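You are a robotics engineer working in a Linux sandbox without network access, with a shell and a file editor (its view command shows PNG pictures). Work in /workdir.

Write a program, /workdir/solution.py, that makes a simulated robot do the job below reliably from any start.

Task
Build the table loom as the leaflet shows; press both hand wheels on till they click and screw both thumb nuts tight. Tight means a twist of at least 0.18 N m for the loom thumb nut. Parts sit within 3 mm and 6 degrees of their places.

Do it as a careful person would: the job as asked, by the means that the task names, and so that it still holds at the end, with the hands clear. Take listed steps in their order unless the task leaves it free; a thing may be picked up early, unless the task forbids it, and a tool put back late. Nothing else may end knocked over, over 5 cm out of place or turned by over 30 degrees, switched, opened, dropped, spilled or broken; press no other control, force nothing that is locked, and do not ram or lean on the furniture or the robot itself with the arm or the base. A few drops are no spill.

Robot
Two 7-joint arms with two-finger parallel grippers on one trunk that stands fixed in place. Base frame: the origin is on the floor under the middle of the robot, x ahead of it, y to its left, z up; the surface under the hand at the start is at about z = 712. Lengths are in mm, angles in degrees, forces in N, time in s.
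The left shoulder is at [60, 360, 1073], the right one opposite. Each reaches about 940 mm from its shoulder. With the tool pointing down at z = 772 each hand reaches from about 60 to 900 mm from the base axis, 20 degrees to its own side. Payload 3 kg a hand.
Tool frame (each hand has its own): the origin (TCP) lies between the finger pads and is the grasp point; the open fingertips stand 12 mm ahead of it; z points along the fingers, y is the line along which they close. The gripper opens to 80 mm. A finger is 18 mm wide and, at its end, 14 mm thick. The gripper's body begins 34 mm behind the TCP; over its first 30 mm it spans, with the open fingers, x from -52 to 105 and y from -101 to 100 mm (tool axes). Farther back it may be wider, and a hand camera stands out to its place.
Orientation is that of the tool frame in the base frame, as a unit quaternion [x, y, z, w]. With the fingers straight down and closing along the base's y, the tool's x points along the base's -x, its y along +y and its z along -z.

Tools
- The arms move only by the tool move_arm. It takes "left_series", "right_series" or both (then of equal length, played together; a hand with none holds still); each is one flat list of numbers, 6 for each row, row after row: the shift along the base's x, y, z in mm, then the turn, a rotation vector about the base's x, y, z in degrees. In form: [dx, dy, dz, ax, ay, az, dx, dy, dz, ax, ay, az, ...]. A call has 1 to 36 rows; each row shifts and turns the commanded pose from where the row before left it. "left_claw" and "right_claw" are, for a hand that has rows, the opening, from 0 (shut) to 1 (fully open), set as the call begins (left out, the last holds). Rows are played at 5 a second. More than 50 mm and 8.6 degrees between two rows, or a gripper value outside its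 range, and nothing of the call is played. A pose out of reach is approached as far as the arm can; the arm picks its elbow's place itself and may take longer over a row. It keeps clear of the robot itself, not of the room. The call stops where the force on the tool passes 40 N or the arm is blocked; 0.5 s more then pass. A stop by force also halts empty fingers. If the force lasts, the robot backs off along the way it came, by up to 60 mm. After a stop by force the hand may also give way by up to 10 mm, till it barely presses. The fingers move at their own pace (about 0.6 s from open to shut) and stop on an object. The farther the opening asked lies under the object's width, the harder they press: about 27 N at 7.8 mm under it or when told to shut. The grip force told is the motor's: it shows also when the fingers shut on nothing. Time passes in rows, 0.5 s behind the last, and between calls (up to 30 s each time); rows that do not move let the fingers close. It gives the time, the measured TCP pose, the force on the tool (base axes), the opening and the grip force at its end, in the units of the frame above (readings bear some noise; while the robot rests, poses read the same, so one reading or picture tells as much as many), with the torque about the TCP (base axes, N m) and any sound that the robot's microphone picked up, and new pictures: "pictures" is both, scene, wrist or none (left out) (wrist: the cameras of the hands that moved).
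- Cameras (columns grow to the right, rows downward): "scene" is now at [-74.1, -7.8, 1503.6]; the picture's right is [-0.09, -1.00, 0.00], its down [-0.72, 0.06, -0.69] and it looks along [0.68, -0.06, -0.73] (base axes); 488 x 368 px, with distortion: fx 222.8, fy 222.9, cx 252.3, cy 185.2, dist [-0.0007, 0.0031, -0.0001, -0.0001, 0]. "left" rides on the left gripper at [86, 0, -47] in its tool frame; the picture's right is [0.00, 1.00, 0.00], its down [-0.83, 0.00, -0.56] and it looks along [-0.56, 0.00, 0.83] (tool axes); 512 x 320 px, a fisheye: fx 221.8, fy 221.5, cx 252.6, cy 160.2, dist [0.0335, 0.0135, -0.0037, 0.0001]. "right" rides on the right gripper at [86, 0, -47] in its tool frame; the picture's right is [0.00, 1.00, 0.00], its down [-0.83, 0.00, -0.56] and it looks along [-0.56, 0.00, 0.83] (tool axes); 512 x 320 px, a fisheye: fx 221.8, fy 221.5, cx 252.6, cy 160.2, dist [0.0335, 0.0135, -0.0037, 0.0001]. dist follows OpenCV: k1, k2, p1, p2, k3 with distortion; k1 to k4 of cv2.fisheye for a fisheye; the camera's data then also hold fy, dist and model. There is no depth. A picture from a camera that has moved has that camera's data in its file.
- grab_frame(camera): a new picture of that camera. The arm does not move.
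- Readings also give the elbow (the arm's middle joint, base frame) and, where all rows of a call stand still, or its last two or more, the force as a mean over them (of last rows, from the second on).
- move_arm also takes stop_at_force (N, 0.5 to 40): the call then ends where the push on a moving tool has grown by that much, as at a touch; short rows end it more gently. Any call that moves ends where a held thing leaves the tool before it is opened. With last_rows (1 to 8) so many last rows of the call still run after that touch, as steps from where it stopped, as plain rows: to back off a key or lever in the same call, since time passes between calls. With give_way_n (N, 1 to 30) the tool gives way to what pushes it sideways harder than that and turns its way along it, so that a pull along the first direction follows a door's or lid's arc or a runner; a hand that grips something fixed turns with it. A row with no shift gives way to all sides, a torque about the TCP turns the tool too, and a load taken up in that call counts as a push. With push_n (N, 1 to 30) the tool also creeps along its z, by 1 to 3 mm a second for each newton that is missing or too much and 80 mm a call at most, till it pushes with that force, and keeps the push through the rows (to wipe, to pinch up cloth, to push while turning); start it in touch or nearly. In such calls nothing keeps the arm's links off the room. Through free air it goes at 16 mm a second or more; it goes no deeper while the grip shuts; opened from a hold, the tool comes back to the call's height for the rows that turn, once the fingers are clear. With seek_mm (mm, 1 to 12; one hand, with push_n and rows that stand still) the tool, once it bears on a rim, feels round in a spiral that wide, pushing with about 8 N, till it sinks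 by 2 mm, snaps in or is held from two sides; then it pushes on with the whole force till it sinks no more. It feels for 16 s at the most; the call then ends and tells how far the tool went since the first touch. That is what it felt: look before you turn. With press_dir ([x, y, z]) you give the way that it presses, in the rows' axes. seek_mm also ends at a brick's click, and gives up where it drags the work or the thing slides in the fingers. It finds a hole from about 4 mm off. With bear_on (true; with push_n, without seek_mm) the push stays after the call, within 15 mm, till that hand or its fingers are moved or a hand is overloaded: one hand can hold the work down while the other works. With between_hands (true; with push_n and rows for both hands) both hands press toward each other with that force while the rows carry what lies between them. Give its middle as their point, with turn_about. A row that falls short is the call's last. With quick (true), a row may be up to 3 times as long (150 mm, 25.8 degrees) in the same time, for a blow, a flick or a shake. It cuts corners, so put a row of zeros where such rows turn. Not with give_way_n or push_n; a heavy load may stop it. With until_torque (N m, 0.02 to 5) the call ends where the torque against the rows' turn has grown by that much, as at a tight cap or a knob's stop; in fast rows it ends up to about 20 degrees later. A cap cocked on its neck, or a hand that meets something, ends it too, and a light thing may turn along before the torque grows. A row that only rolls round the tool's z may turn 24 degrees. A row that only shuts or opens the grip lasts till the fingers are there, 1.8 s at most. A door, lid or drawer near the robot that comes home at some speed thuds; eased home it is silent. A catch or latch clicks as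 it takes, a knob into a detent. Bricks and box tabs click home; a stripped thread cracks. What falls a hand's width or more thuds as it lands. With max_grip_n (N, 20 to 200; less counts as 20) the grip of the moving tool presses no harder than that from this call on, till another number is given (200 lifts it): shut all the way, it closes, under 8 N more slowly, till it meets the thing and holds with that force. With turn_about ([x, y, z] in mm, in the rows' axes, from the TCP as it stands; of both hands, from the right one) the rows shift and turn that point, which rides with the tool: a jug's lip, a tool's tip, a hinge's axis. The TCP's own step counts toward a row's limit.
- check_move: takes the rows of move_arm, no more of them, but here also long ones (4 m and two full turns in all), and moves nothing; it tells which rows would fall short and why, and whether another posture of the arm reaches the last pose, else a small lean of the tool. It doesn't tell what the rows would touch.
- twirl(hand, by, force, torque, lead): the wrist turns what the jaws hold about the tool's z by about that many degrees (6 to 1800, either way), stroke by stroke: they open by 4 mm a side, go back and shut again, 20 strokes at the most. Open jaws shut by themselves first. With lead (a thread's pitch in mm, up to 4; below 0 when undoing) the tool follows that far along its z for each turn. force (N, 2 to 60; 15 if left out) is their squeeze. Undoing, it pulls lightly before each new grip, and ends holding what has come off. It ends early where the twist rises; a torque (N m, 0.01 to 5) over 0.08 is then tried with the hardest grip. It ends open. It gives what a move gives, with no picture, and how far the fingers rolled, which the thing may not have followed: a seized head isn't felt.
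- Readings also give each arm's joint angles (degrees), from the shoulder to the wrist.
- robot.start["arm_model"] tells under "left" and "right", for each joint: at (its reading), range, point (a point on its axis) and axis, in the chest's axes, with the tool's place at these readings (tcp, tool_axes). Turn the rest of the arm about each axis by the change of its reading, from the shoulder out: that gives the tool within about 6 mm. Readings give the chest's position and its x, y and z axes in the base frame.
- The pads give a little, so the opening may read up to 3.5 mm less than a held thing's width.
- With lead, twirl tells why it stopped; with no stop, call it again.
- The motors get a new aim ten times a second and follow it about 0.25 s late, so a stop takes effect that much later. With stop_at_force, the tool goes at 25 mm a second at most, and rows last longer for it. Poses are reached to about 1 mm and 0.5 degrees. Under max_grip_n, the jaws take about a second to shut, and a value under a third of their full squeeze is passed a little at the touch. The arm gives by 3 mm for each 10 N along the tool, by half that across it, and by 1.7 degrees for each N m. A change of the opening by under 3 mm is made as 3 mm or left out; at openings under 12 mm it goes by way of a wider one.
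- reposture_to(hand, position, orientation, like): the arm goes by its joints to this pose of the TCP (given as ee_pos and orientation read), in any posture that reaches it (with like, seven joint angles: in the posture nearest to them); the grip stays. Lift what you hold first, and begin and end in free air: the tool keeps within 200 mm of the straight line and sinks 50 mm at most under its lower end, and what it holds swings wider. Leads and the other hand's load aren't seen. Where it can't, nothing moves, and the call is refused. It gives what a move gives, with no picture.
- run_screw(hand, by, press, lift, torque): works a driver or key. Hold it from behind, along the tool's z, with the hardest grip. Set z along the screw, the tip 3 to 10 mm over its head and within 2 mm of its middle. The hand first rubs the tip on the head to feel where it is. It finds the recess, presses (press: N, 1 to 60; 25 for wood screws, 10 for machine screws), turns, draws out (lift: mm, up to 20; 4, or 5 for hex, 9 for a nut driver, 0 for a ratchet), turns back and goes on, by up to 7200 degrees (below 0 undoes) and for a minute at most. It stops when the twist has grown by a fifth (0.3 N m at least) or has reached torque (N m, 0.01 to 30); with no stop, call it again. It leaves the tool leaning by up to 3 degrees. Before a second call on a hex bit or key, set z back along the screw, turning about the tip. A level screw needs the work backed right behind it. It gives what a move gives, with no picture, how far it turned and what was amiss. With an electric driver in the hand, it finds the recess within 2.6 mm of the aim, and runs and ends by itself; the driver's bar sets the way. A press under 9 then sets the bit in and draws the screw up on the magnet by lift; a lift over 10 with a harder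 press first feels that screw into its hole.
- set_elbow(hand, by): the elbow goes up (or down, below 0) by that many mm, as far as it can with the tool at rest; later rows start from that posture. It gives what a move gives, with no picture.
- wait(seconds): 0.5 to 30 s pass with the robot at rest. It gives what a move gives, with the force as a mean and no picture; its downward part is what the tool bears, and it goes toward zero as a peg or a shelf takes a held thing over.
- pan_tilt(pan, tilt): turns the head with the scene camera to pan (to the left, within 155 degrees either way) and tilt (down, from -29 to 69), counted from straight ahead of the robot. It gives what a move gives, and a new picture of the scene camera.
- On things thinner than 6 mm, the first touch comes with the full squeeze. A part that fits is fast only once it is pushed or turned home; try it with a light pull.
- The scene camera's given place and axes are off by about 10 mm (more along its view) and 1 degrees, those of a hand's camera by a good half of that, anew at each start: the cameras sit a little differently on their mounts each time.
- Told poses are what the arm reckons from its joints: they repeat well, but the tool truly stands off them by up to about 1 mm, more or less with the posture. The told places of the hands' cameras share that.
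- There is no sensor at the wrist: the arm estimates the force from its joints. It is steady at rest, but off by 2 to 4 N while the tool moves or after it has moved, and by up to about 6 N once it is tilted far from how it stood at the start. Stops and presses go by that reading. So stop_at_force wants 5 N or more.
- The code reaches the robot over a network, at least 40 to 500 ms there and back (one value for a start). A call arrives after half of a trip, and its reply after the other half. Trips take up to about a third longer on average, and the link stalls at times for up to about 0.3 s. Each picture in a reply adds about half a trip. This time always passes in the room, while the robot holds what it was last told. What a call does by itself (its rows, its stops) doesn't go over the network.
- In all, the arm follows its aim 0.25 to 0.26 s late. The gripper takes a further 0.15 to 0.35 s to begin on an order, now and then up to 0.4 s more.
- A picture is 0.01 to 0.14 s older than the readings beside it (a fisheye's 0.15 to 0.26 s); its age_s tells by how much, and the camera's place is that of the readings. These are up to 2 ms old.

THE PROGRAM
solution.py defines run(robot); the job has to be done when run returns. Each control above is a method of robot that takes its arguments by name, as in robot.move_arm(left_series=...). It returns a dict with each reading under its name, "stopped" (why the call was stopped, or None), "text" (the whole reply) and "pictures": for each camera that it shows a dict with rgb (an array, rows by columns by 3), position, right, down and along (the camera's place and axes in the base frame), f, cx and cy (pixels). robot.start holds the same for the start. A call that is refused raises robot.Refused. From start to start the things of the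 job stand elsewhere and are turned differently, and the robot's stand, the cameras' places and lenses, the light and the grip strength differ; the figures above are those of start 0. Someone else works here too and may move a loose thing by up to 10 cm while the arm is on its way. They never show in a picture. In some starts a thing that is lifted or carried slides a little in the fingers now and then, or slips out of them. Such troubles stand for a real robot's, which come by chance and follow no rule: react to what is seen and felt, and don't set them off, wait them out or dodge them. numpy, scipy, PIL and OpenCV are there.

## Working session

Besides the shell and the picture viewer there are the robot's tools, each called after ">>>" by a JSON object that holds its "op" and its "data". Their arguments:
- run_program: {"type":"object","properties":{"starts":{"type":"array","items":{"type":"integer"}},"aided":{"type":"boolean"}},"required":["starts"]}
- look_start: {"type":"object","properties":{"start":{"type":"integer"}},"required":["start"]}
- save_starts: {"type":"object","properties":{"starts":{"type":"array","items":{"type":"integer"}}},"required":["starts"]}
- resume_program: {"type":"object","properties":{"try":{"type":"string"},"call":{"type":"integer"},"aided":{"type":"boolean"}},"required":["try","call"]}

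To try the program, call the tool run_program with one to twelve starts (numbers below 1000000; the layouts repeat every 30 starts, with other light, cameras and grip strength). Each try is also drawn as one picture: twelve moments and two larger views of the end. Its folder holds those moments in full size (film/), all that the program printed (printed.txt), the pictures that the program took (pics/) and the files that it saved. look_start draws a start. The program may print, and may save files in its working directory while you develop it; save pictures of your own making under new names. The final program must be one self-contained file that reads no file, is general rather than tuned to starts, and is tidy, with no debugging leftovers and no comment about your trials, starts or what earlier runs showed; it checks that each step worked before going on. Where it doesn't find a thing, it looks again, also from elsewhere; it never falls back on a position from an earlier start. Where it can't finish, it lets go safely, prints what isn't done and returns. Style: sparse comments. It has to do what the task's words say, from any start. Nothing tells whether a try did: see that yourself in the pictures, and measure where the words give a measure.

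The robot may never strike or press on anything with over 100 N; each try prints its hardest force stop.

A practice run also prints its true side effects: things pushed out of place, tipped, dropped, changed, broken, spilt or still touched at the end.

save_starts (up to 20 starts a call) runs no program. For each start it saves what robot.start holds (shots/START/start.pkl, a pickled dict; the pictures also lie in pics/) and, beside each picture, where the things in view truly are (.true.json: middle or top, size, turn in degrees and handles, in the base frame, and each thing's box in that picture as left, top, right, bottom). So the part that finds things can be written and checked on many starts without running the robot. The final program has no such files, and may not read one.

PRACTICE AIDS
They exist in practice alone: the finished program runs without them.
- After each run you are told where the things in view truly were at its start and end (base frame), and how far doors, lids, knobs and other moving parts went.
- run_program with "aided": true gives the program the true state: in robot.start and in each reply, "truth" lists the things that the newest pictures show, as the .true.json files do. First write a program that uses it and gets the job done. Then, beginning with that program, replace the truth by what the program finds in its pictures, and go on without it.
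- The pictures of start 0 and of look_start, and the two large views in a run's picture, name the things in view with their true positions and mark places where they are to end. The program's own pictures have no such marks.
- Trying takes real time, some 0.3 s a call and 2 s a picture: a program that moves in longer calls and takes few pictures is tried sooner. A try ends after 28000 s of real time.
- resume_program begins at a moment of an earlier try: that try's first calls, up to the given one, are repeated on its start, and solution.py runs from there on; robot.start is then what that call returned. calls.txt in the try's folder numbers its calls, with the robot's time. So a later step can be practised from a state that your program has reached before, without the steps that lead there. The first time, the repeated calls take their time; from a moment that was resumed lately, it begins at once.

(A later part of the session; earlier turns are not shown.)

```bash
cd /workdir && cat src/a_geom.py src/b_parts.py src/c_arm.py
```

```text
"""Builds the table loom. Lengths are in mm, angles in degrees, poses are 4 x 4 matrices."""
import itertools
import re

import cv2
import numpy as np
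from scipy.ndimage import gaussian_filter1d
from scipy.optimize import least_squares
from scipy.spatial import ConvexHull
from scipy.spatial.transform import Rotation

X, Y, Z = np.eye(3)


# ---------------------------------------------------------------- geometry

def shift(*v):
    T = np.eye(4)
    T[:3, 3] = v[0] if len(v) == 1 else v
    return T


def turn(axis, deg=1.0):
    T = np.eye(4)
    T[:3, :3] = Rotation.from_rotvec(np.radians(deg) * np.asarray(axis, float)).as_matrix()
    return T


def inv(T):
    out = np.eye(4)
    out[:3, :3] = T[:3, :3].T
    out[:3, 3] = -T[:3, :3].T @ T[:3, 3]
    return out


def apply(T, points):
    return np.asarray(points, float) @ T[:3, :3].T + T[:3, 3]


def small(v):
    """The pose for a shift and a rotation vector."""
    return shift(v[:3]) @ turn(v[3:6])


def rotvec(R):
    return np.degrees(Rotation.from_matrix(R[:3, :3]).as_rotvec())


def step(A, B):
    """Shift and turn, in base axes, that lead from pose A to pose B."""
    return np.r_[B[:3, 3] - A[:3, 3], rotvec(B[:3, :3] @ A[:3, :3].T)]


def stepped(A, v):
    B = turn(v[3:6]) @ A
    B[:3, 3] = A[:3, 3] + v[:3]
    return B


def norm(v):
    return np.linalg.norm(v, axis=-1)


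def unit(v):
    return v / (norm(v)[..., None] + 1e-12)


def angle(a, b):
    return np.degrees(np.arccos(np.clip(unit(a) @ unit(b), -1, 1)))


def heading(v):
    return np.degrees(np.arctan2(v[..., 1], v[..., 0]))


def swing(a, b):
    """The shortest turn that takes direction a to direction b."""
    return turn(unit(np.cross(a, b)), angle(a, b))


DOWN = turn(Y, 180)


def tool(position, yaw=0.0, lean=0.0):
    """Fingers down, the camera facing `yaw`, then leant so that the fingers point that way."""
    return shift(position) @ turn(Z, yaw) @ turn(Y, -lean) @ DOWN


def span(r):
    return (-r, r) if np.isscalar(r) else r


def box(x, y, z):
    return np.array(list(itertools.product(span(x), span(y), span(z))), float)


def lathe(axis, *rings, at=(0, 0, 0), n=24):
    """A convex body of revolution from (height, radius) pairs."""
    a = (np.arange(n) + 0.5) * 2 * np.pi / n
    points = np.vstack([np.c_[np.full(n, h), r * np.cos(a), r * np.sin(a)] for h, r in rings])
    return np.roll(points, axis, 1) + at


def mirrored(pieces, axis):
    return pieces + [p * np.where(np.arange(3) == axis, -1, 1) for p in pieces]


class Boxes:
    """Oriented boxes, for clearance checks."""

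    def __init__(self, centre, axes, half):
        self.centre, self.axes, self.half = centre, axes, half

    @staticmethod
    def around(pieces):
        """One box for each piece, but four that make an octagon for a thick round one."""
        rows = []
        for p in pieces:
            centre, half = (p.max(0) + p.min(0)) / 2, (p.max(0) - p.min(0)) / 2
            if len(p) > 40 and half[1] > 10:
                axis = X if np.isclose(half[1], half[2]) else Z
                rows += [(centre, turn(axis, a)[:3, :3], half * (1, 0.42, 1)) for a in range(0, 180, 45)]
            else:
                rows.append((centre, np.eye(3), half))
        return Boxes(*map(np.array, zip(*rows)))

    @staticmethod
    def join(groups):
        return Boxes(*(np.concatenate([getattr(g, k) for g in groups]) for k in ("centre", "axes", "half")))

    def at(self, T):
        return Boxes(apply(T, self.centre), T[:3, :3] @ self.axes, self.half)

    def gaps(self, other, limit=30.0, rise=0.0):
        """For each box a lower bound of its distance to the other group while it rises, below 0 where they overlap."""
        centre = self.centre + rise / 2 * Z
        reach_a = (np.abs(self.axes) @ self.half[..., None])[..., 0] + rise / 2 * Z
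        reach_b = (np.abs(other.axes) @ other.half[..., None])[..., 0]
        i, j = np.nonzero(np.abs(centre[:, 2, None] - other.centre[:, 2]) - reach_a[:, 2, None] < reach_b[:, 2] + limit)
        for k in (1, 0):
            close = np.abs(centre[i, k] - other.centre[j, k]) - reach_a[i, k] - reach_b[j, k] < limit
            i, j = i[close], j[close]
        out = np.full(len(centre), limit)
        if len(i):
            A, B = self.axes[i].transpose(0, 2, 1), other.axes[j].transpose(0, 2, 1)
            mixed = np.hstack([np.cross(A[:, :, None], B[:, None]).reshape(-1, 9, 3), np.cross(A, Z), np.cross(B, Z)])
            ways = np.hstack([A, B, np.where(norm(mixed)[..., None] > 1e-3, unit(mixed), A[:, :1])])
            gap = (np.abs(ways @ (centre[i] - other.centre[j])[..., None]) - np.abs(ways[..., 2:]) * rise / 2
                   - np.abs(ways @ self.axes[i]) @ self.half[i][..., None]
                   - np.abs(ways @ other.axes[j]) @ other.half[j][..., None])
            np.minimum.at(out, i, gap[..., 0].max(1))
        return out


class Shape:
    """A union of convex pieces, with points along its edges for fitting it to pictures."""

    def __init__(self, pieces, pitch=2.0, marks=()):
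        self.pieces, self.pitch = pieces, pitch
        self.boxes = Boxes.around(pieces)
        self.corners = np.vstack(pieces)
        self.middle = (self.corners.min(0) + self.corners.max(0)) / 2
        self.radius = norm(self.corners - self.middle).max()
        self.skins = [np.unique((p + p[:, None]).reshape(-1, 3) / 2, axis=0) if len(p) < 16 else p for p in pieces]
        hulls = [ConvexHull(p) for p in pieces]
        self.planes = [np.unique(h.equations.round(5), axis=0) for h in hulls]
        rows = []
        for k, hull in enumerate(hulls):
            own = []
            for f, g in ((f, g) for f, around in enumerate(hull.neighbors) for g in around if g > f):
                n1, n2 = hull.equations[[f, g], :3]
                if n1 @ n2 < 0.9999:
                    a, b = hull.points[np.intersect1d(hull.simplices[f], hull.simplices[g])]
                    own += self.sample(a, b, n1, n2, pitch)
            p, _, n1, n2 = np.array(own).transpose(1, 0, 2)
            buried = self.contains(p + 0.2 * n1 - 0.1 * n2, k) | self.contains(p + 0.2 * n2 - 0.1 * n1, k)
            rows += list(itertools.compress(own, ~buried))
        for outline, normal in marks:
            for a, b in zip(outline, np.roll(outline, 1, 0)):
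                rows += self.sample(a, b, normal, normal, pitch)
        self.point, self.tangent, self.n1, self.n2 = np.array(rows).transpose(1, 0, 2)
        bend = (self.n1 * self.n2).sum(1)
        self.sharp = (bend < 0.75) | (bend > 0.9999)

    @staticmethod
    def sample(a, b, n1, n2, pitch):
        n = max(1, round(norm(b - a) / pitch))
        return [(a + (b - a) * (i + 0.5) / n, unit(b - a), n1, n2) for i in range(n)]

    def contains(self, points, but=None):
        inside = np.zeros(len(points), bool)
        for k, planes in enumerate(self.planes):
            if k != but:
                inside |= (points @ planes[:, :3].T + planes[:, 3]).max(1) < 0
        return inside

    def hides(self, eye, points, grow=-0.15):
        """Which of the points (in the shape's frame) it hides from the eye."""
        ray = points - eye
        t = np.clip(ray @ (self.middle - eye) / (ray * ray).sum(1), 0, 1)
        near = np.nonzero(norm(eye + ray * t[:, None] - self.middle) < self.radius + max(grow, 0) + 1)[0]
        hidden = np.zeros(len(points), bool)
        for planes in self.planes if len(near) else ():
            rate = ray[near] @ planes[:, :3].T
            rate[np.abs(rate) < 1e-9] = 1e-9
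            t = (grow - planes[:, :3] @ eye - planes[:, 3]) / rate
            enter = np.maximum(np.where(rate < 0, t, 0).max(1), 0)
            hidden[near] |= enter < np.minimum(np.where(rate > 0, t, 1).min(1), 1)
        return hidden


class Thing:
    def __init__(self, kind, pose, shape=None):
        self.kind, self.pose, self.shape = kind, pose, shape or SHAPES[kind]
        self.sure, self.handled, self.setbacks, self.origin = True, 0, 0, pose

    @property
    def middle(self):
        return apply(self.pose, self.shape.middle)

    @property
    def boxes(self):
        return self.shape.boxes.at(self.pose)

    def at(self, pose):
        return Thing(self.kind, pose, self.shape)

    def hides(self, eye, points, grow):
        back = inv(self.pose)
        return self.shape.hides(apply(back, eye), apply(back, points), grow)


# ---------------------------------------------------------------- the kit
# The kit's frame lies in the middle of the loom base's top, x along the beams, away from their stubs.

MAT_Z, TABLE_Z = -14.0, -20.0
MAT_X, MAT_Y = (-205.0, 105.0), (-380.0, 380.0)


def tooth(x0, x1, z0, z1, lead0=2.0, lead1=2.0):
    outline = [(x0, z0), (x1, z0), (x0, z1 - 1.5 * lead0), (x0 + lead0, z1), (x1, z1 - 1.5 * lead1), (x1 - lead1, z1)]
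    return np.array([(x, y, z) for x, z in outline for y in (-6, 6)], float)


def flat(outline, z):
    return np.array([(x, y, h) for x, y in outline for h in np.atleast_1d(z)], float)


def oblong(x, y, z):
    return box(x, y, (z,))[[0, 1, 3, 2]]


def boat(quarter):
    half = quarter + [(-x, y) for x, y in quarter[::-1] if x]
    return half + [(x, -y) for x, y in half[::-1] if y]


HEDDLE = Shape([box(66.2, 3, (0, 79)), box(52.4, 4.9, (0, 10.5)), box(52.4, 4.9, (68.7, 79))])
SHAPES = {
    "side": Shape([box(80, 6, (-10, 0)), box(122, 6, (0, 20)), tooth(-12.6, 12.6, 20, 102),
                   lathe(2, (102, 3), (121, 3), (123, 1.5), n=12)]
                  + mirrored([box((19.4, 34), 6, (20, 50)), tooth(19.4, 34, 50, 102, 2, 0), tooth(34, 55.6, 20, 50, 0, 2),
                              box((55.6, 68.4), 6, (20, 36)), tooth(68.4, 93.6, 20, 50),
                              box((93.6, 106.4), 6, (20, 24)), tooth(106.4, 122, 20, 50, 2, 0)], 0)),
    "beam": Shape([lathe(0, (-43.2, 12.8), (42.2, 12.8)), lathe(0, (-52, 12), (52, 12)),
                   lathe(0, (-72.5, 6), (68, 6)), lathe(0, (-84.5, 2.5), (-82.5, 4.5), (-72, 4.5))]),
    "rod": Shape([lathe(0, (-52, 8), (52, 8)), lathe(0, (-66.3, 6), (66.3, 6))]),
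    "blue heddle": HEDDLE,
    "yellow heddle": HEDDLE,
    "key": Shape([box(12.6, 6.6, (-0.6, 13)), box(5.9, 4.9, (-13, -0.6))] + mirrored([box(12.6, (6.6, 9), (-5.4, 13))], 1), 1.3),
    "wheel": Shape([lathe(0, (-7.6, 19.9), (7.6, 19.9), n=32)], 1.5, [(lathe(0, (7.8, 4.7), n=16), X)]),
    "bar": Shape([box(74, 26, 5)], marks=[(oblong(39, 12, 5), Z)]
                 + [(lathe(2, (5, 3.7), at=(x, 0, 0), n=16), Z) for x in (-60, 60)]),
    "nut": Shape([lathe(2, (-2.5, 12.4), (6.5, 12.4), n=48), lathe(2, (-6.5, 6.5), (-2.5, 6.5))], 1.5,
                 [(lathe(2, (6.5 * s, 3.2), n=16), s * Z) for s in (-1, 1)]),
    "shuttle": Shape([flat(boat([(37.5, 0), (30.6, 6.6), (18, 10.4)]), (-8.2, 7.5))], 1.5,
                     [(flat(boat([(17, 2.2), (0, 4.8)]), 8.2), Z)]),
}
SHAPES["shuttle"].boxes = Boxes.around([box(x, y, 8) for x, y in ((21, 10.4), (30, 7.5), (36, 3))])


def posts(places, x, y, height):
    return [box(x, y, (MAT_Z + 0.6, MAT_Z + height)) + (a, b, 0) for a, b in places]


def nest_posts(xs, ys, apart, x, y, height):
    return posts([(a, b + s * apart) for a in xs for b in ys for s in (-1, 1)], x, y, height)


BASE = Shape([box(75, 125, (MAT_Z + 0.6, 0))], 3.0, [(oblong((x - 6.4, x + 6.4), 80.4, 0), Z) for x in (-60, 60)])
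MAT = Shape([box(MAT_X, MAT_Y, (TABLE_Z, MAT_Z))], 6.0)
TABLE = Shape([box((-228, 600), 1000, (TABLE_Z - 40, TABLE_Z))], 500)
HOLDERS = [Shape(pieces, 2.5) for pieces in (
    nest_posts((-165, -105), (165, 225), 11.4, 5, 4.6, 13),
    nest_posts((-105, 5), (285, 345), 10.1, 12, 3.5, 9),
    nest_posts((-10, 60), (170, 225), 9.1, 8, 3.5, 12),
    nest_posts((-40, 80), (-175, -235), 10.1, 4, 3.5, 20),
    nest_posts((-40, 80), (-295, -345), 10.1, 4, 3.5, 14),
    posts([(x, y) for x in (-148, -122) for y in (-175, -235)], 3.4, 12, 8)
    + nest_posts((-135,), (-175, -235), 17.4, 9, 2.8, 5),
    posts([(-172, -10), (-172, 70)], 18, 3, 8),
    mirrored(mirrored(posts([(80, 121.7)], 3.5, 11.7, 5) + posts([(68.2, 130)], 8.3, 3.5, 5), 0), 1),
)]

FINGER = Shape([box(9, (0, 14), (-6, 12)),
                np.vstack([box(9, (4, 14), (-6,)), box(10.5, (15, 26), (-24,))]), box(10.5, (0, 26), (-40, -24))], 9)

NESTS = ([("side", shift(-50, y, -4)) for y in (345, 285)]
         + [("beam", shift(20, y, -1)) for y in (-175, -235)]
         + [("wheel", shift(-135, y, 6)) for y in (-174.5, -234.5)]
         + [("rod", shift(20, y, -6)) for y in (-295, -345)]
         + [("yellow heddle", shift(25, 170, MAT_Z)), ("blue heddle", shift(25, 225, MAT_Z)),
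            ("bar", shift(-172, 30, -1) @ turn(Z, 90))])

# ---------------------------------------------------------------- arms

class Trouble(Exception):
    """A step did not work out."""


def attempt(action, *arguments):
    try:
        action(*arguments)
    except Trouble as trouble:
        print(f"Setback: {trouble}.")
        return False
    return True


class Chain:
    """Kinematics of one arm, for judging which poses it reaches with ease."""

    def __init__(self, model, chest):
        self.at = np.array(model["at"])
        self.low, self.high = np.array(model["range"]).T
        self.point = apply(chest, model["point"])
        self.axis = unit(np.array(model["axis"]) @ chest[:3, :3].T)
        tip = shift(model["tcp"])
        tip[:3, :3] = Rotation.from_matrix(np.array(model["tool_axes"]).T).as_matrix()
        self.tip = chest @ tip
        self.sense = np.sign(self.axis[0, 2])

    def forward(self, q):
        R, p = np.tile(np.eye(3), (len(q), 1, 1)), np.zeros((len(q), 3))
        points, axes = [], []
        for point, axis, a in zip(self.point, self.axis, np.radians(q - self.at).T):
            points.append(R @ point + p)
            axes.append(R @ axis)
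            K = np.cross(np.eye(3), axis)
            R = R @ (np.eye(3) + np.sin(a)[:, None, None] * K + (1 - np.cos(a))[:, None, None] * (K @ K))
            p = points[-1] - R @ point
        tcp = R @ self.tip[:3, 3] + p
        points, axes = np.stack(points, 1), np.stack(axes, 1)
        return R @ self.tip[:3, :3], tcp, points, axes

    def split(self, T):
        """Tool poses as their lean from the vertical, their yaw within the wrist's travel, and the wrist's roll."""
        z = T[..., :3, 2]
        lean = unit(np.cross(-Z, z)) * np.arccos(np.clip(-z[..., 2:], -1, 1))
        bearing = heading(T[..., :3, 3] - self.point[0])
        roll = self.sense * (bearing - heading(Rotation.from_rotvec(-lean).apply(-T[..., :3, 0])))
        middle = (self.low[6] + self.high[6]) / 2
        roll = (roll - middle + 180) % 360 - 180 + middle
        return np.degrees(lean), bearing - self.sense * roll, roll

    def eased(self, T):
        """The pose with no more lean than its distance calls for."""
        out = (T[:3, 3] - self.point[0]) * (1, 1, 0)
        lean = turn(unit(np.cross(-Z, out)), np.clip((norm(out) - 760) / 4, 0, 40))
        return shift(T[:3, 3]) @ lean @ turn(Z, self.split(T)[1]) @ DOWN

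    def solve(self, poses):
        """Joint angles for each pose, and how many degrees they keep from any limit (below 0: out of reach)."""
        poses = np.array(poses)
        q = np.tile([0.0, 30, 0, 105, 0, 45, 0], (len(poses), 1))
        q[:, 0], q[:, 6] = self.sense * heading(poses[:, :3, 3] - self.point[0]), self.split(poses)[2]
        rest = q.copy()
        for k in range(24):
            R, p, points, axes = self.forward(q)
            J = np.concatenate([np.cross(axes, p[:, None] - points) / 300, axes], 2).transpose(0, 2, 1)
            miss = np.c_[(poses[:, :3, 3] - p) / 300,
                         Rotation.from_matrix(poses[:, :3, :3] @ R.transpose(0, 2, 1)).as_rotvec()]
            ease = 0.5 * (np.clip(q, self.low + 18, self.high - 18) - q) + (rest - q) * [0, 0, .08, 0, .08, 0, 0]
            ease = np.radians(ease)[..., None] * (k < 17)
            Jt = J.transpose(0, 2, 1)
            dq = np.degrees(ease + Jt @ np.linalg.solve(J @ Jt + 0.002 * np.eye(6), miss[..., None] - J @ ease))[..., 0]
            q = np.clip(q + dq / np.maximum(1, np.abs(dq).max(1, keepdims=True) / 20), self.low, self.high)
            q[:, 3] = np.maximum(q[:, 3], STRAIGHT_ELBOW)
        room = np.minimum(q - self.low, self.high - q)
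        room[:, 3] = np.minimum(room[:, 3], (q[:, 3] - STRAIGHT_ELBOW) / 2)
        return q, np.where(norm(miss) < 0.005, room.min(1), -1.0)

    def balls(self, poses):
        """For each pose, balls (middle and radius) that cover the forearm and the hand."""
        _, _, points, axes = self.forward(self.solve(poses)[0])
        wrist, along, across = points[:, 4], axes[:, 4], axes[:, 5]
        balls = [(wrist + d * along, 60) for d in range(0, 351, 70)]
        balls += [(wrist + d * along + s * across, 50) for d in (0, 80, 160) for s in (-60, 60)]
        balls += [((poses @ (x, y, z, 1))[:, :3], r) for x, y, z, r in
                  [(0, 0, -130, 55), (0, 0, -190, 55), (0, 0, -250, 55), (0, -70, -70, 40), (0, 0, -70, 40),
                   (0, 70, -70, 40), (85, 0, -65, 25), (0, 0, -10, 25)]]
        return np.stack([np.c_[middle, np.full(len(poses), r)] for middle, r in balls], 1)


STRAIGHT_ELBOW = 27.0
TOUCH = 8.0


class Arm:
    def __init__(self, link, name):
        self.link, self.name = link, name
        chest = shift(link.state["chest position"])
        chest[:3, :3] = np.array(link.state["chest axes"]).T
        self.chain = Chain(link.state["arm_model"][name], chest)
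        self.aim = self.pose
        self.side = np.sign(self.chain.point[0, 1])
        self.home = tool(self.chain.point[0] + (510, 270 * self.side, -90))
        self.offset, self.cast = np.eye(4), np.zeros(3)
        self.load = self.hold = self.first_hold = self.gripped = None
        self.slid = self.cramped = False

    def reading(self, key):
        return np.array(self.link.state[f"{self.name}_{key}"], float)

    @property
    def pose(self):
        T = shift(self.reading("ee_pos"))
        T[:3, :3] = Rotation.from_quat(self.reading("orientation")).as_matrix()
        return T

    @property
    def width(self):
        return float(self.reading("width"))

    @property
    def force(self):
        return self.reading("wrist_force")

    @property
    def torque(self):
        return self.reading("ft_torque")[2]

    def play(self, poses, opening=None, **options):
        """Leads the aim through the poses; gives why it stopped, if it did."""
        if opening is not None:
            options[f"{self.name}_claw"] = float(np.clip(opening / 80, 0, 1))
        for k in range(0, len(poses), 36):
            leg = poses[k:k + 36]
            rows = [step(a, b) for a, b in zip([self.aim] + leg, leg)]
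            options[f"{self.name}_series"] = [round(float(v), 4) for v in np.ravel(rows)]
            reply = self.link.call("move_arm", **options)
            self.aim = leg[-1]
            if reply["stopped"] or "out of reach" in reply["text"]:
                self.aim = self.pose
                return reply["stopped"]
        return None

    def line(self, A, B, pace=45.0):
        (lean_a, yaw_a, _), (lean_b, yaw_b, _) = self.chain.split(A), self.chain.split(B)
        sweep = norm(lean_b - lean_a) + abs(yaw_b - yaw_a)
        n = max(1, int(np.ceil(max(norm(B[:3, 3] - A[:3, 3]) / pace, sweep / 8.4))))
        return [shift(A[:3, 3] + t * (B - A)[:3, 3]) @ turn(lean_a + t * (lean_b - lean_a))
                @ turn(Z, yaw_a + t * (yaw_b - yaw_a)) @ DOWN for t in np.arange(1, n + 1) / n]

    def go(self, *goals, pace=45.0, rest=0, **options):
        poses = [T for A, B in zip((self.aim,) + goals, goals) for T in self.line(A, B, pace)]
        return self.play(poses + poses[-1:] * rest, **options)

    def feel(self, goal, pace=4.0, force=TOUCH):
        """Goes straight to the goal, but stops at a touch; gives whether it did."""
        start, way = self.aim, step(self.aim, goal)
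        stopped = self.go(goal, pace=pace, stop_at_force=force)
        if stopped and "on the row's line" in self.link.state["text"]:
            self.aim = stepped(start, way * (step(start, self.pose)[:3] @ way[:3]) / (way[:3] @ way[:3] + 1e-9))
        return bool(stopped)

    def misses(self, goal):
        miss = step(self.pose, goal)
        return norm(miss[:3]) > 5 or norm(miss[3:]) > 3

    def snap(self):
        picture = self.link.call("grab_frame", camera=self.name)["pictures"][self.name]
        return View(picture, self.offset, self.cast, fingers(self.pose, self.width))

    def grip(self, opening, **options):
        self.play([self.aim], opening, **options)
        return self.width


class Link:
    """The robot, with its newest readings."""

    def __init__(self, robot):
        self.robot = robot
        self.state, self.clicks = dict(robot.start), 0

    def call(self, control, **arguments):
        try:
            reply = getattr(self.robot, control)(**arguments)
        except self.robot.Refused as refusal:
            raise Trouble(f"the robot refused {control}: {refusal}")
        self.state.update(reply)
        self.clicks += bool(re.search("heard:.*(snap|click)", reply.get("text", "")))
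        return reply
```

```bash
cd /workdir && cat src/g_plan.py
```

```text
# ---------------------------------------------------------------- planning

class Seat:
    """A part's place in the kit's frame; `entry` leads from there to where the part is still free."""

    def __init__(self, kind, pose, entry, turns=(np.eye(4), turn(Z, 180))):
        self.kind, self.pose, self.entry, self.turns = kind, pose, entry, turns
        self.part, self.done, self.fast, self.clicks, self.turned = None, False, False, 0, 0

    def __str__(self):
        x, y = self.pose[:2, 3].tolist()
        words = ["near" * (-70 < x < 0), "far" * (x > 0), "left" * (y > 20), "right" * (y < -20), self.kind]
        return " ".join(filter(None, words))


WHEEL_HOME, NUT_START, NUT_HOME = -81.5, 124.5, 118.5


def leaflet():
    across = turn(Z, 90)
    return ([Seat("side", shift(x, 0, 0) @ across, 17 * Z) for x in (-60, 60)]
            + [Seat("beam", shift(0, y, 30), 36 * Z, [np.eye(4)]) for y in (100, -100)]
            + [Seat("key", shift(x, y, 51) @ across, 19 * Z) for y in (100, -100) for x in (60, -60)]
            + [Seat("wheel", shift(-83, y, 30), -17 * X, [turn(X, a) for a in range(-30, 31, 15)]) for y in (100, -100)]
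            + [Seat("rod", shift(0, y, 42), 22 * Z) for y in (62, -62)]
            + [Seat("blue heddle", shift(0, 16, 20), 88 * Z), Seat("yellow heddle", shift(0, -16, 20), 88 * Z),
               Seat("bar", shift(0, 0, 107), 27 * Z)]
            + [Seat("nut", shift(x, 0, NUT_START), 11 * Z, [turn(Z, a) for a in range(0, 360, 90)]) for x in (60, -60)]
            + [Seat("shuttle", shift(0, 0, 115), 12 * Z)])


def grasps(*families):
    """Tool poses in a part's frame, the widths gripped and their costs."""
    rows = [(frame @ tool((0, 0, 0), yaw, lean) @ shift(x, 0, -back), width,
             cost + (back - backs[0]) ** 2 / 40 + abs(x) / 5)
            for frame, width, leans, backs, asides, cost in families
            for yaw, lean, back, x in itertools.product((0, 180), leans, backs, asides)]
    return [np.array(column) for column in zip(*rows)]


SLIGHT, ROUND, FINE = range(-30, 31, 10), range(-180, 180, 15), range(-178, 180, 4)
SELDOM = 3.0
GRASPS = {
    "side": grasps((shift(0, 0, 92), 12, SLIGHT, [0, 3], [0], 0),
                   (shift(0, 0, 78) @ turn(Z, 90), 68, range(-65, 66, 5), [8, 12, 16], [0], SELDOM)),
    "beam": grasps(*[(shift(x, 0, 0), 25, SLIGHT, [3, 6], [0], abs(x) / 20) for x in (0, -25, 25)]),
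    "rod": grasps(*[(shift(x, 0, 0) @ turn(X, roll), 15.5, SLIGHT, [6, 7.5, 9], [0], abs(roll) / 15 + abs(x) / 20)
                    for roll in (0, -5, 5, -9, 9) for x in (0, -25, 25)]),
    "blue heddle": grasps((shift(0, 0, 76), 9.4, SLIGHT[1:-1], [0], [0], 0)),
    "key": grasps((shift(0, 0, 5), 18.4, ROUND, [2, 5, 8], [0], 0),
                  (shift(0, 0, 6) @ turn(Z, 90), 26, ROUND, [2, 5, 8, 11], [0], 0.3),
                  (turn(X, 90), 26, ROUND, [3, 6, 9], [0], 0.8),
                  (shift(0, 0, 5), 18.4, FINE, [6, 9], [-4, 0, 4], SELDOM),
                  (shift(0, 0, 5) @ turn(Z, 90), 26, FINE, [6, 9], [-4, 0, 4], SELDOM)),
    "wheel": grasps((np.eye(4), 39, ROUND, [2, 5], [0], 0), (np.eye(4), 39, ROUND, [8], [0], 2),
                    (np.eye(4), 39, FINE, [8], [-4, 4], SELDOM)),
    "bar": grasps(*[(shift(x, 0, 0), 52, SLIGHT, [3, 6, 9], [0], abs(x) / 15) for x in (0, -25, 25)]),
    "nut": grasps(*[(shift(0, 0, 2) @ turn(Z, yaw), 24, leans, backs, asides, 0) for yaw in range(0, 180, 20)
                    for leans, backs, asides in ((ROUND, [5, 8, 11], [0]),
                                                 ([-150, *ROUND[10:15], 150], [8, 11], [-4, 4]))]),
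    "shuttle": grasps(*[(shift(x, 0, 0) @ turn(X, roll), width, leans, backs, [0], abs(x) / 12) for x in (0, -12, 12)
                        for roll, width, leans, backs in ((0, 22, ROUND[8:17], [6, 9, 12]), (90, 16.5, ROUND, [4, 8]),
                                                          (180, 22, ROUND[9:16], [6, 9]))]),
}
GRASPS["yellow heddle"] = GRASPS["blue heddle"]
# By how much the closing fingers may roll and turn a thing on the ground.
SKEWS = {"key": ([0, -10, 10], [0, -12, 12, -18, 18, -24, 24]), "nut": ([0, -8, 8, -15, 15], [0]),
         "shuttle": ([0, -10, 10, -20, 20], [0, -20, 20, -38, 38, -50, 50]),
         "beam": ([0, -12, 12], [0, -20, 20]), "rod": ([0], [0, -20, 20]), "bar": ([0, -10, 10], [0])}

HAND = Boxes.around(mirrored([box(9, (0, 14), (-6, 12)), box(10, (1, 18), (-12, -6)), box(10.5, (1, 22), (-18, -12)),
                              box(10.5, (1, 26), (-35, -18))], 1)
                    + [box(22, 103, (-48, -33)), box(28, 103, (-60, -48)), box(34, 104, (-110, -60)),
                       box((-54, -28), 17, (-80, -43)), box((70, 107), 17, (-80, -41)), box((30, 102), 17, (-125, -65)),
                       box(52, 52, (-260, -110)), box(95, 95, (-400, -230))])
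JAWS = np.array([Y] * 4 + [-Y] * 4 + [0 * Y] * 8) / 2


def clearance(boxes, poses, obstacles, openings=None, rise=0.0):
    """For each pose how far the boxes keep from the obstacles."""
    poses, gaps = np.array(poses), [np.zeros(0)]
    centres = boxes.centre + np.zeros((len(poses), 1, 1))
    if openings is not None:
        centres = centres + JAWS * np.reshape(openings, (-1, 1, 1))
    for k in range(0, len(poses), 60):
        R, p = poses[k:k + 60, :3, :3], poses[k:k + 60, None, :3, 3]
        group = Boxes((centres[k:k + 60] @ R.transpose(0, 2, 1) + p).reshape(-1, 3),
                      (R[:, None] @ boxes.axes).reshape(-1, 3, 3), np.tile(boxes.half, (len(R), 1)))
        gaps.append(group.gaps(obstacles, 16.0, rise).reshape(len(R), -1).min(1))
    return np.concatenate(gaps)


def leaning(poses):
    return np.degrees(np.arccos(np.clip(-poses[..., 2, 2], -1, 1)))


def squared(reach, hold):
    """The tool's pose in a thing's frame once the pads have turned and pushed the thing onto the hold's closing line."""
    T = shift(hold[:3, 3]) @ swing(reach[:3, 1], hold[:3, 1]) @ shift(-hold[:3, 3]) @ reach
    return T @ shift(0, (hold - T)[:3, 3] @ hold[:3, 1], 0)


def ways_up(thing):
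    """The thing's own directions that may point up at a stopover, the best first."""
    lying = max(np.vstack([np.eye(3), -np.eye(3)]), key=lambda up: up @ thing.pose[2, :3])
    return [Z] + ([] if lying[2] > 0 else [X, Y] if lying[2] < 0 else [lying])


class Move:
    """One pick and place: `reach` and `hold` are tool poses in the thing's frame before and after the fingers shut."""

    def __init__(self, cost, arm, reach, hold, width, opening, goal, seat=None, handover=None):
        self.cost, self.arm, self.reach, self.hold = cost, arm, reach, hold
        self.width, self.opening, self.goal, self.seat, self.handover = width, opening, goal, seat, handover


class Scene:
    """What is known to stand where, and what the arms can do among it."""

    def __init__(self, kit, arms):
        self.kit, self.arms, self.seats = kit, arms, leaflet()
        self.mat, self.base = Thing("mat", kit, MAT), Thing("base", kit, BASE)
        self.holders = [Thing("holder", kit, shape) for shape in HOLDERS]
        self.parts = [Thing(kind, kit @ pose) for kind, pose in NESTS]
        self.room = [Thing("table", kit, TABLE)]
        self.failures, self.lost = [], []

    def move_kit(self, move):
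        self.kit = move @ self.kit
        for thing in [self.mat, self.base] + self.standing():
            thing.pose = move @ thing.pose

    def standing(self, but=None):
        held = [arm.load for arm in self.arms]
        return self.holders + [t for t in self.parts if t is not but and t not in held]

    def screens(self, but=None):
        return [self.base] + self.standing(but) + self.room[1:]

    def obstacles(self, but=None, until=None):
        """Boxes around everything, with the loom built up to a seat if one is given."""
        coming = self.seats[:self.seats.index(until)] if until else []
        ghosts = [Thing(s.kind, self.kit @ s.pose) for s in coming if not s.part and s.kind != until.kind]
        return Boxes.join([t.boxes for t in [self.mat, self.room[0]] + self.screens(but) + ghosts])

    def strain(self, poses, openings, obstacles, least=0.5, shut=None, steepest=66):
        """For each arm and tool pose how awkward it is to come down to; infinite where it can't be had."""
        openings = np.broadcast_to(np.minimum(openings, 80), len(poses))
        cost = np.full((len(self.arms), len(poses)), np.inf)
        i = np.nonzero(leaning(poses) < steepest)[0]
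        gap = clearance(HAND, poses[i], obstacles, openings[i], RISE)
        i, gap = i[gap > least], gap[gap > least]
        if shut is not None:
            gap = np.minimum(gap, clearance(HAND, poses[i], obstacles, shut[i]) + 1)
            i, gap = i[gap > least], gap[gap > least]
        for k, arm in enumerate(self.arms if len(i) else []):
            q, margin = arm.chain.solve(poses[i])
            ease = (leaning(poses[i]) / 45) ** 2 + 3 / (gap + 1 - min(least, 0.5)) + 5 / (np.abs(margin) + 1) + np.maximum(-q[:, 5], 0) / 15
            for pose in [pose for who, pose in self.failures if who is arm]:
                apart = ((poses[i] - pose) ** 2 * (1, 1, 1, 1e-4)).sum((1, 2))
                ease += 3 * np.exp(-apart / 0.3)
            cost[k, i] = np.where(margin > 1.5, ease, np.inf)
        return cost

    def pickups(self, thing, until=None):
        """For each arm and grasp the least cost of taking the thing, with the reach and the opening for that."""
        holds, widths, costs = GRASPS[thing.kind]
        obstacles, plain = self.obstacles(thing, until), shift(-thing.middle) @ thing.pose @ holds
        across = unit(np.cross(plain[:, :3, 1], Z))
        cost = np.full((len(self.arms), len(holds)), np.inf)
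        reach, opening = np.zeros(cost.shape + (4, 4)), np.zeros(cost.shape)
        if clearance(thing.shape.boxes, [shift(0, 0, 25) @ thing.pose], obstacles, None, RISE)[0] < -4:
            return cost, reach, opening
        rolls, skews = SKEWS.get(thing.kind, ([0], [0]))
        turned = [shift(thing.middle + Z) @ turn(Z, skew / 2) @ shift(-thing.middle) @ thing.pose for skew in skews]
        room = clearance(thing.shape.boxes, turned, obstacles)
        least = 0.5 - 0.7 * min(thing.setbacks, 3)
        for roll, skew, play in itertools.product(rolls, np.compress(room > min(room[0], 0) - 3.5, skews), (16, 7)):
            poses = plain.copy()
            poses[:, :3] = Rotation.from_rotvec(np.radians(roll) * across).as_matrix() @ plain[:, :3]
            poses = shift(thing.middle) @ turn(Z, skew) @ poses
            slant = np.radians(np.hypot(roll, skew))
            breadth = (widths + 18 * np.sin(slant)) / np.cos(slant) + play
            extra = costs + abs(skew) / 18 + abs(roll) / 10 + (16 - play) / 12
            i = np.nonzero(extra + (leaning(poses) / 45) ** 2 < np.minimum(cost.min() + 2.2, cost.min(0) - 0.3))[0]
            total = np.full(cost.shape, np.inf)
            total[:, i] = self.strain(poses[i], breadth[i], obstacles, least, widths[i]) + extra[i]
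            k, g = np.nonzero(total < cost)
            cost[k, g], reach[k, g], opening[k, g] = total[k, g], inv(thing.pose) @ poses[g], breadth[g]
        return cost, reach, opening

    def free_places(self, thing):
        """Roomy places on the mat that the loom won't crowd, the handiest first."""
        places = lattice(np.arange(-170, 41, 15), np.arange(-325, 326, 15), MAT_Z).reshape(-1, 3)
        places = places[(places[:, 0] < -140) | (np.abs(places[:, 1]) > 220)]
        posts = Boxes.around([box(1, 1, (0, 40)) + p for p in places]).at(self.kit)
        room = posts.gaps(Boxes.join([t.boxes for t in self.screens(thing)]), 42.0)
        merit, chosen = room - np.abs(apply(self.kit, places)[:, 1] + 100) / 30 - places[:, 0] / 30, []
        for i in np.argsort(-merit):
            if all(norm(places[i] - p) > 120 for p in chosen):
                chosen.append(places[i])
        return chosen[:4]

    def stopovers(self, thing):
        """Batches of poses in the kit's frame that set the thing down, each with the rank of its way up."""
        shape, screens = thing.shape, Boxes.join([t.boxes for t in self.screens(thing)])
        if thing.kind in TALL:
            poses = np.array([pose @ turn(Z, yaw) for kind, pose in NESTS if kind == thing.kind for yaw in (0, 180)])
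            yield 0, poses[clearance(shape.boxes, self.kit @ poses, screens) > 0]
            return
        for place, (level, up) in itertools.product(self.free_places(thing), enumerate(ways_up(thing))):
            poses = [turn(Z, yaw) @ upright(up) for yaw in range(0, 360, 30)]
            poses = np.array([shift(place - Z * apply(T, shape.corners)[:, 2].min()) @ T for T in poses])
            yield level, poses[clearance(shape.boxes, self.kit @ poses, screens) > 8]

    def plan(self, thing, seats, aside=False):
        """The first move on the thing's cheapest way to one of the seats; with `aside`, on a way with a stopover."""
        holds, widths, costs = GRASPS[thing.kind]
        cost, reach, opening = self.pickups(thing)
        used = np.isfinite(cost).any(0) | (costs < SELDOM)
        holds, widths, costs = holds[used], widths[used], costs[used]
        cost, reach, opening = cost[:, used], reach[:, used], opening[:, used]
        obstacles, moves = self.obstacles(thing, seats[0]), []

        def offer(goal, seat, rest):
            k, g = np.unravel_index((cost + rest).argmin(), cost.shape)
            if np.isfinite(cost[k, g] + rest[k, g]) and not (aside and seat):
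                moves.append(Move(cost[k, g] + rest[k, g], self.arms[k], reach[k, g], holds[g], widths[g], opening[k, g],
                                  goal, seat))
            return rest

        onward = np.min([offer(s.pose @ T, s, self.strain(self.kit @ s.pose @ T @ holds, widths + RELEASE, obstacles))
                         for s in seats for T in s.turns], 0)
        detour = 1.5 + 2 * min(thing.handled, 2)
        for level, goals in self.stopovers(thing):
            if all(m.cost > cost.min() + (detour + 3.5) * (1 + level) for m in moves) and np.isfinite(cost.min()):
                for goal in goals:
                    there = self.strain(self.kit @ goal @ holds, widths + 14, obstacles)
                    rest = min((there + costs + onward).min(), 15 + 8 * level)
                    onward = np.minimum(onward, offer(goal, None, there + detour + rest))
        if thing.kind in RESTS and all(m.cost > cost.min() + 12 for m in moves) and np.isfinite(cost.min()):
            moves += self.handovers(thing, holds, widths, costs, cost, reach, opening)
        return min(moves, key=lambda m: m.cost, default=None)

    def handovers(self, thing, holds, widths, costs, taking, reach, opening):
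        """Moves that stand the thing upright by passing it from one hand to the other."""
        obstacles, middle = self.obstacles(thing), sum(arm.home[:3, 3] for arm in self.arms) / 2
        goals = [goal for level, batch in self.stopovers(thing) for goal in batch[::3] if not level]
        placing = np.array([self.strain(self.kit @ goal @ holds, widths + 14, obstacles) + costs for goal in goals])
        for k, arm in enumerate(self.arms if goals else []):
            onward = placing[:, 1 - k].min(0)
            for g in [g for g in np.argsort(taking[k])[:30] if np.isfinite(taking[k, g])]:
                giver = Boxes(HAND.centre + JAWS * widths[g], HAND.axes, HAND.half).at(holds[g])
                h = np.nonzero(np.isfinite(onward) & (holds[:, :3, 2] @ holds[g, :3, 2] < 0.5))[0]
                gap = np.min([clearance(HAND, holds[h] @ shift(0, 0, -back), giver, widths[h] + play)
                              for back, play in ((0, 0), (0, 12), (15, 12))], 0)
                h, gap = h[gap > 2], gap[gap > 2]
                # The hands point at each other from their own sides, and as far downward as they can.
                across = arm.side * unit(holds[h, :3, 2] - holds[g, :3, 2])
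                ahead = unit(np.cross(across, 0.1 * holds[g, :3, 0] - holds[h, :3, 2] - holds[g, :3, 2]))
                poses = np.tile(shift(middle - 90 * Z), (len(h), 1, 1))
                poses[:, :3, :3] = np.stack([ahead, across, np.cross(ahead, across)], 1)
                cost = (self.strain(poses @ holds[g], 40, obstacles, steepest=92)[k] + taking[k, g] + 5 / gap
                        + self.strain(poses @ holds[h], 40, obstacles, steepest=92)[1 - k] + onward[h])
                for n in [n for n in np.argsort(cost)[:1] if np.isfinite(cost[n])]:
                    yield Move(cost[n], arm, reach[k, g], holds[g], widths[g], opening[k, g],
                               goals[placing[:, 1 - k, h[n]].argmin()], None, (poses[n], holds[h[n]], widths[h[n]]))

    def resting_place(self, arm):
        """Where, in the kit's frame, an arm can put its load down as it holds it now."""
        thing, places = arm.load, [(99, inv(self.kit) @ arm.load.origin)]
        for level, goals in self.stopovers(thing) if thing.kind in LOOSE else []:
            cost = self.strain(self.kit @ goals @ arm.hold, arm.width + 14, self.obstacles())[self.arms.index(arm)]
            places += zip(cost + 2 * level + len(places) / 20, goals)
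        return min(places, key=lambda p: p[0])[1]

    def viewpoints(self, thing, taken, distances):
        """Arms and tool poses for a look at the thing from a new side, the best first."""
        choices = list(itertools.product(range(-180, 180, 30), (8, 30, 50), distances))
        poses = np.array([facing(thing.middle, *c) for c in choices])
        cost = self.strain(poses, 80.0, self.obstacles(), 12)
        probes = thing.middle + np.vstack([np.eye(3), -np.eye(3)[:2]]) * min(thing.shape.radius * 0.6, 12)
        screens = [t for t in self.screens(thing) if norm(t.middle - thing.middle) < t.shape.radius + 150]
        for j in np.nonzero(np.isfinite(cost).any(0))[0]:
            eye = apply(poses[j], EYE)
            hidden = np.any([t.hides(eye, probes, 0) for t in screens] + [np.zeros(5, bool)], 0).mean()
            new = min([angle(eye - thing.middle, view.eye - thing.middle) for view in taken] + [55])
            cost[:, j] += 5 * hidden - new / 16 + choices[j][2] / 70
            cost[:, j] += [norm(step(arm.aim, poses[j]) * (1, 1, 1, 3, 3, 3)) / 700 for arm in self.arms]
        order = np.dstack(np.unravel_index(np.argsort(cost, None), cost.shape))[0]
        return [(self.arms[k], poses[j]) for k, j in order if np.isfinite(cost[k, j])]

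    def press_postures(self, wheel):
        """Ways for one hand to hold the far side by its post while the other's fingertips touch the wheel."""
        obstacles = self.obstacles(self.seats[1].part)
        holds = np.array([self.kit @ tool((60, 0, 93), yaw, lean) for yaw in (90, -90) for lean in range(-30, 31, 10)])
        face, presses = apply(inv(self.kit), wheel.middle) - 8 * X, []
        for roll, lean, yaw in itertools.product(range(-45, 46, 15), (15, 30, 45), range(-180, 180, 15)):
            T = turn(X, roll) @ turn(Y, -lean) @ tool((0, 0, 0), yaw)
            tips = apply(T, box(9, 14, (12,)))
            weight = np.exp(2 * (tips[:, 0] - tips[:, 0].max()))
            presses.append(self.kit @ shift(face - (tips[:, 0].max(), *(weight @ tips / weight.sum())[1:])) @ T)
        presses = np.array(presses)
        hold_cost = self.strain(holds, 30.0, obstacles)
        press_cost = self.strain(shift(-6 * self.kit[:3, 0]) @ presses, 0.0, obstacles, 4.5) - (leaning(presses) / 55) ** 2
        ways = []
        for h, p in ((0, 1), (1, 0)):
            i, j = np.nonzero(np.isfinite(hold_cost[h]))[0], np.nonzero(np.isfinite(press_cost[p]))[0]
            if len(i) and len(j):
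                a, b = self.arms[h].chain.balls(holds[i]), self.arms[p].chain.balls(presses[j])
                for m, own in zip(i, a):
                    apart = (norm(own[:, None, :3] - b[:, None, :, :3]) - own[:, None, 3] - b[:, None, :, 3]).min((1, 2))
                    cost = hold_cost[h, m] + press_cost[p, j] + np.maximum(70 - apart, 0) ** 2 / 800
                    ways += [(cost[n], self.arms[h], holds[m], self.arms[p], presses[j[n]]) for n in np.argsort(cost)[:2]]
        return [way[1:] for way in sorted(ways, key=lambda w: w[0])]


RELEASE, RISE = 7.0, 160.0
LOOSE = ("key", "nut", "shuttle")
HEDDLES = ("blue heddle", "yellow heddle")
TALL = ("side",) + HEDDLES
```

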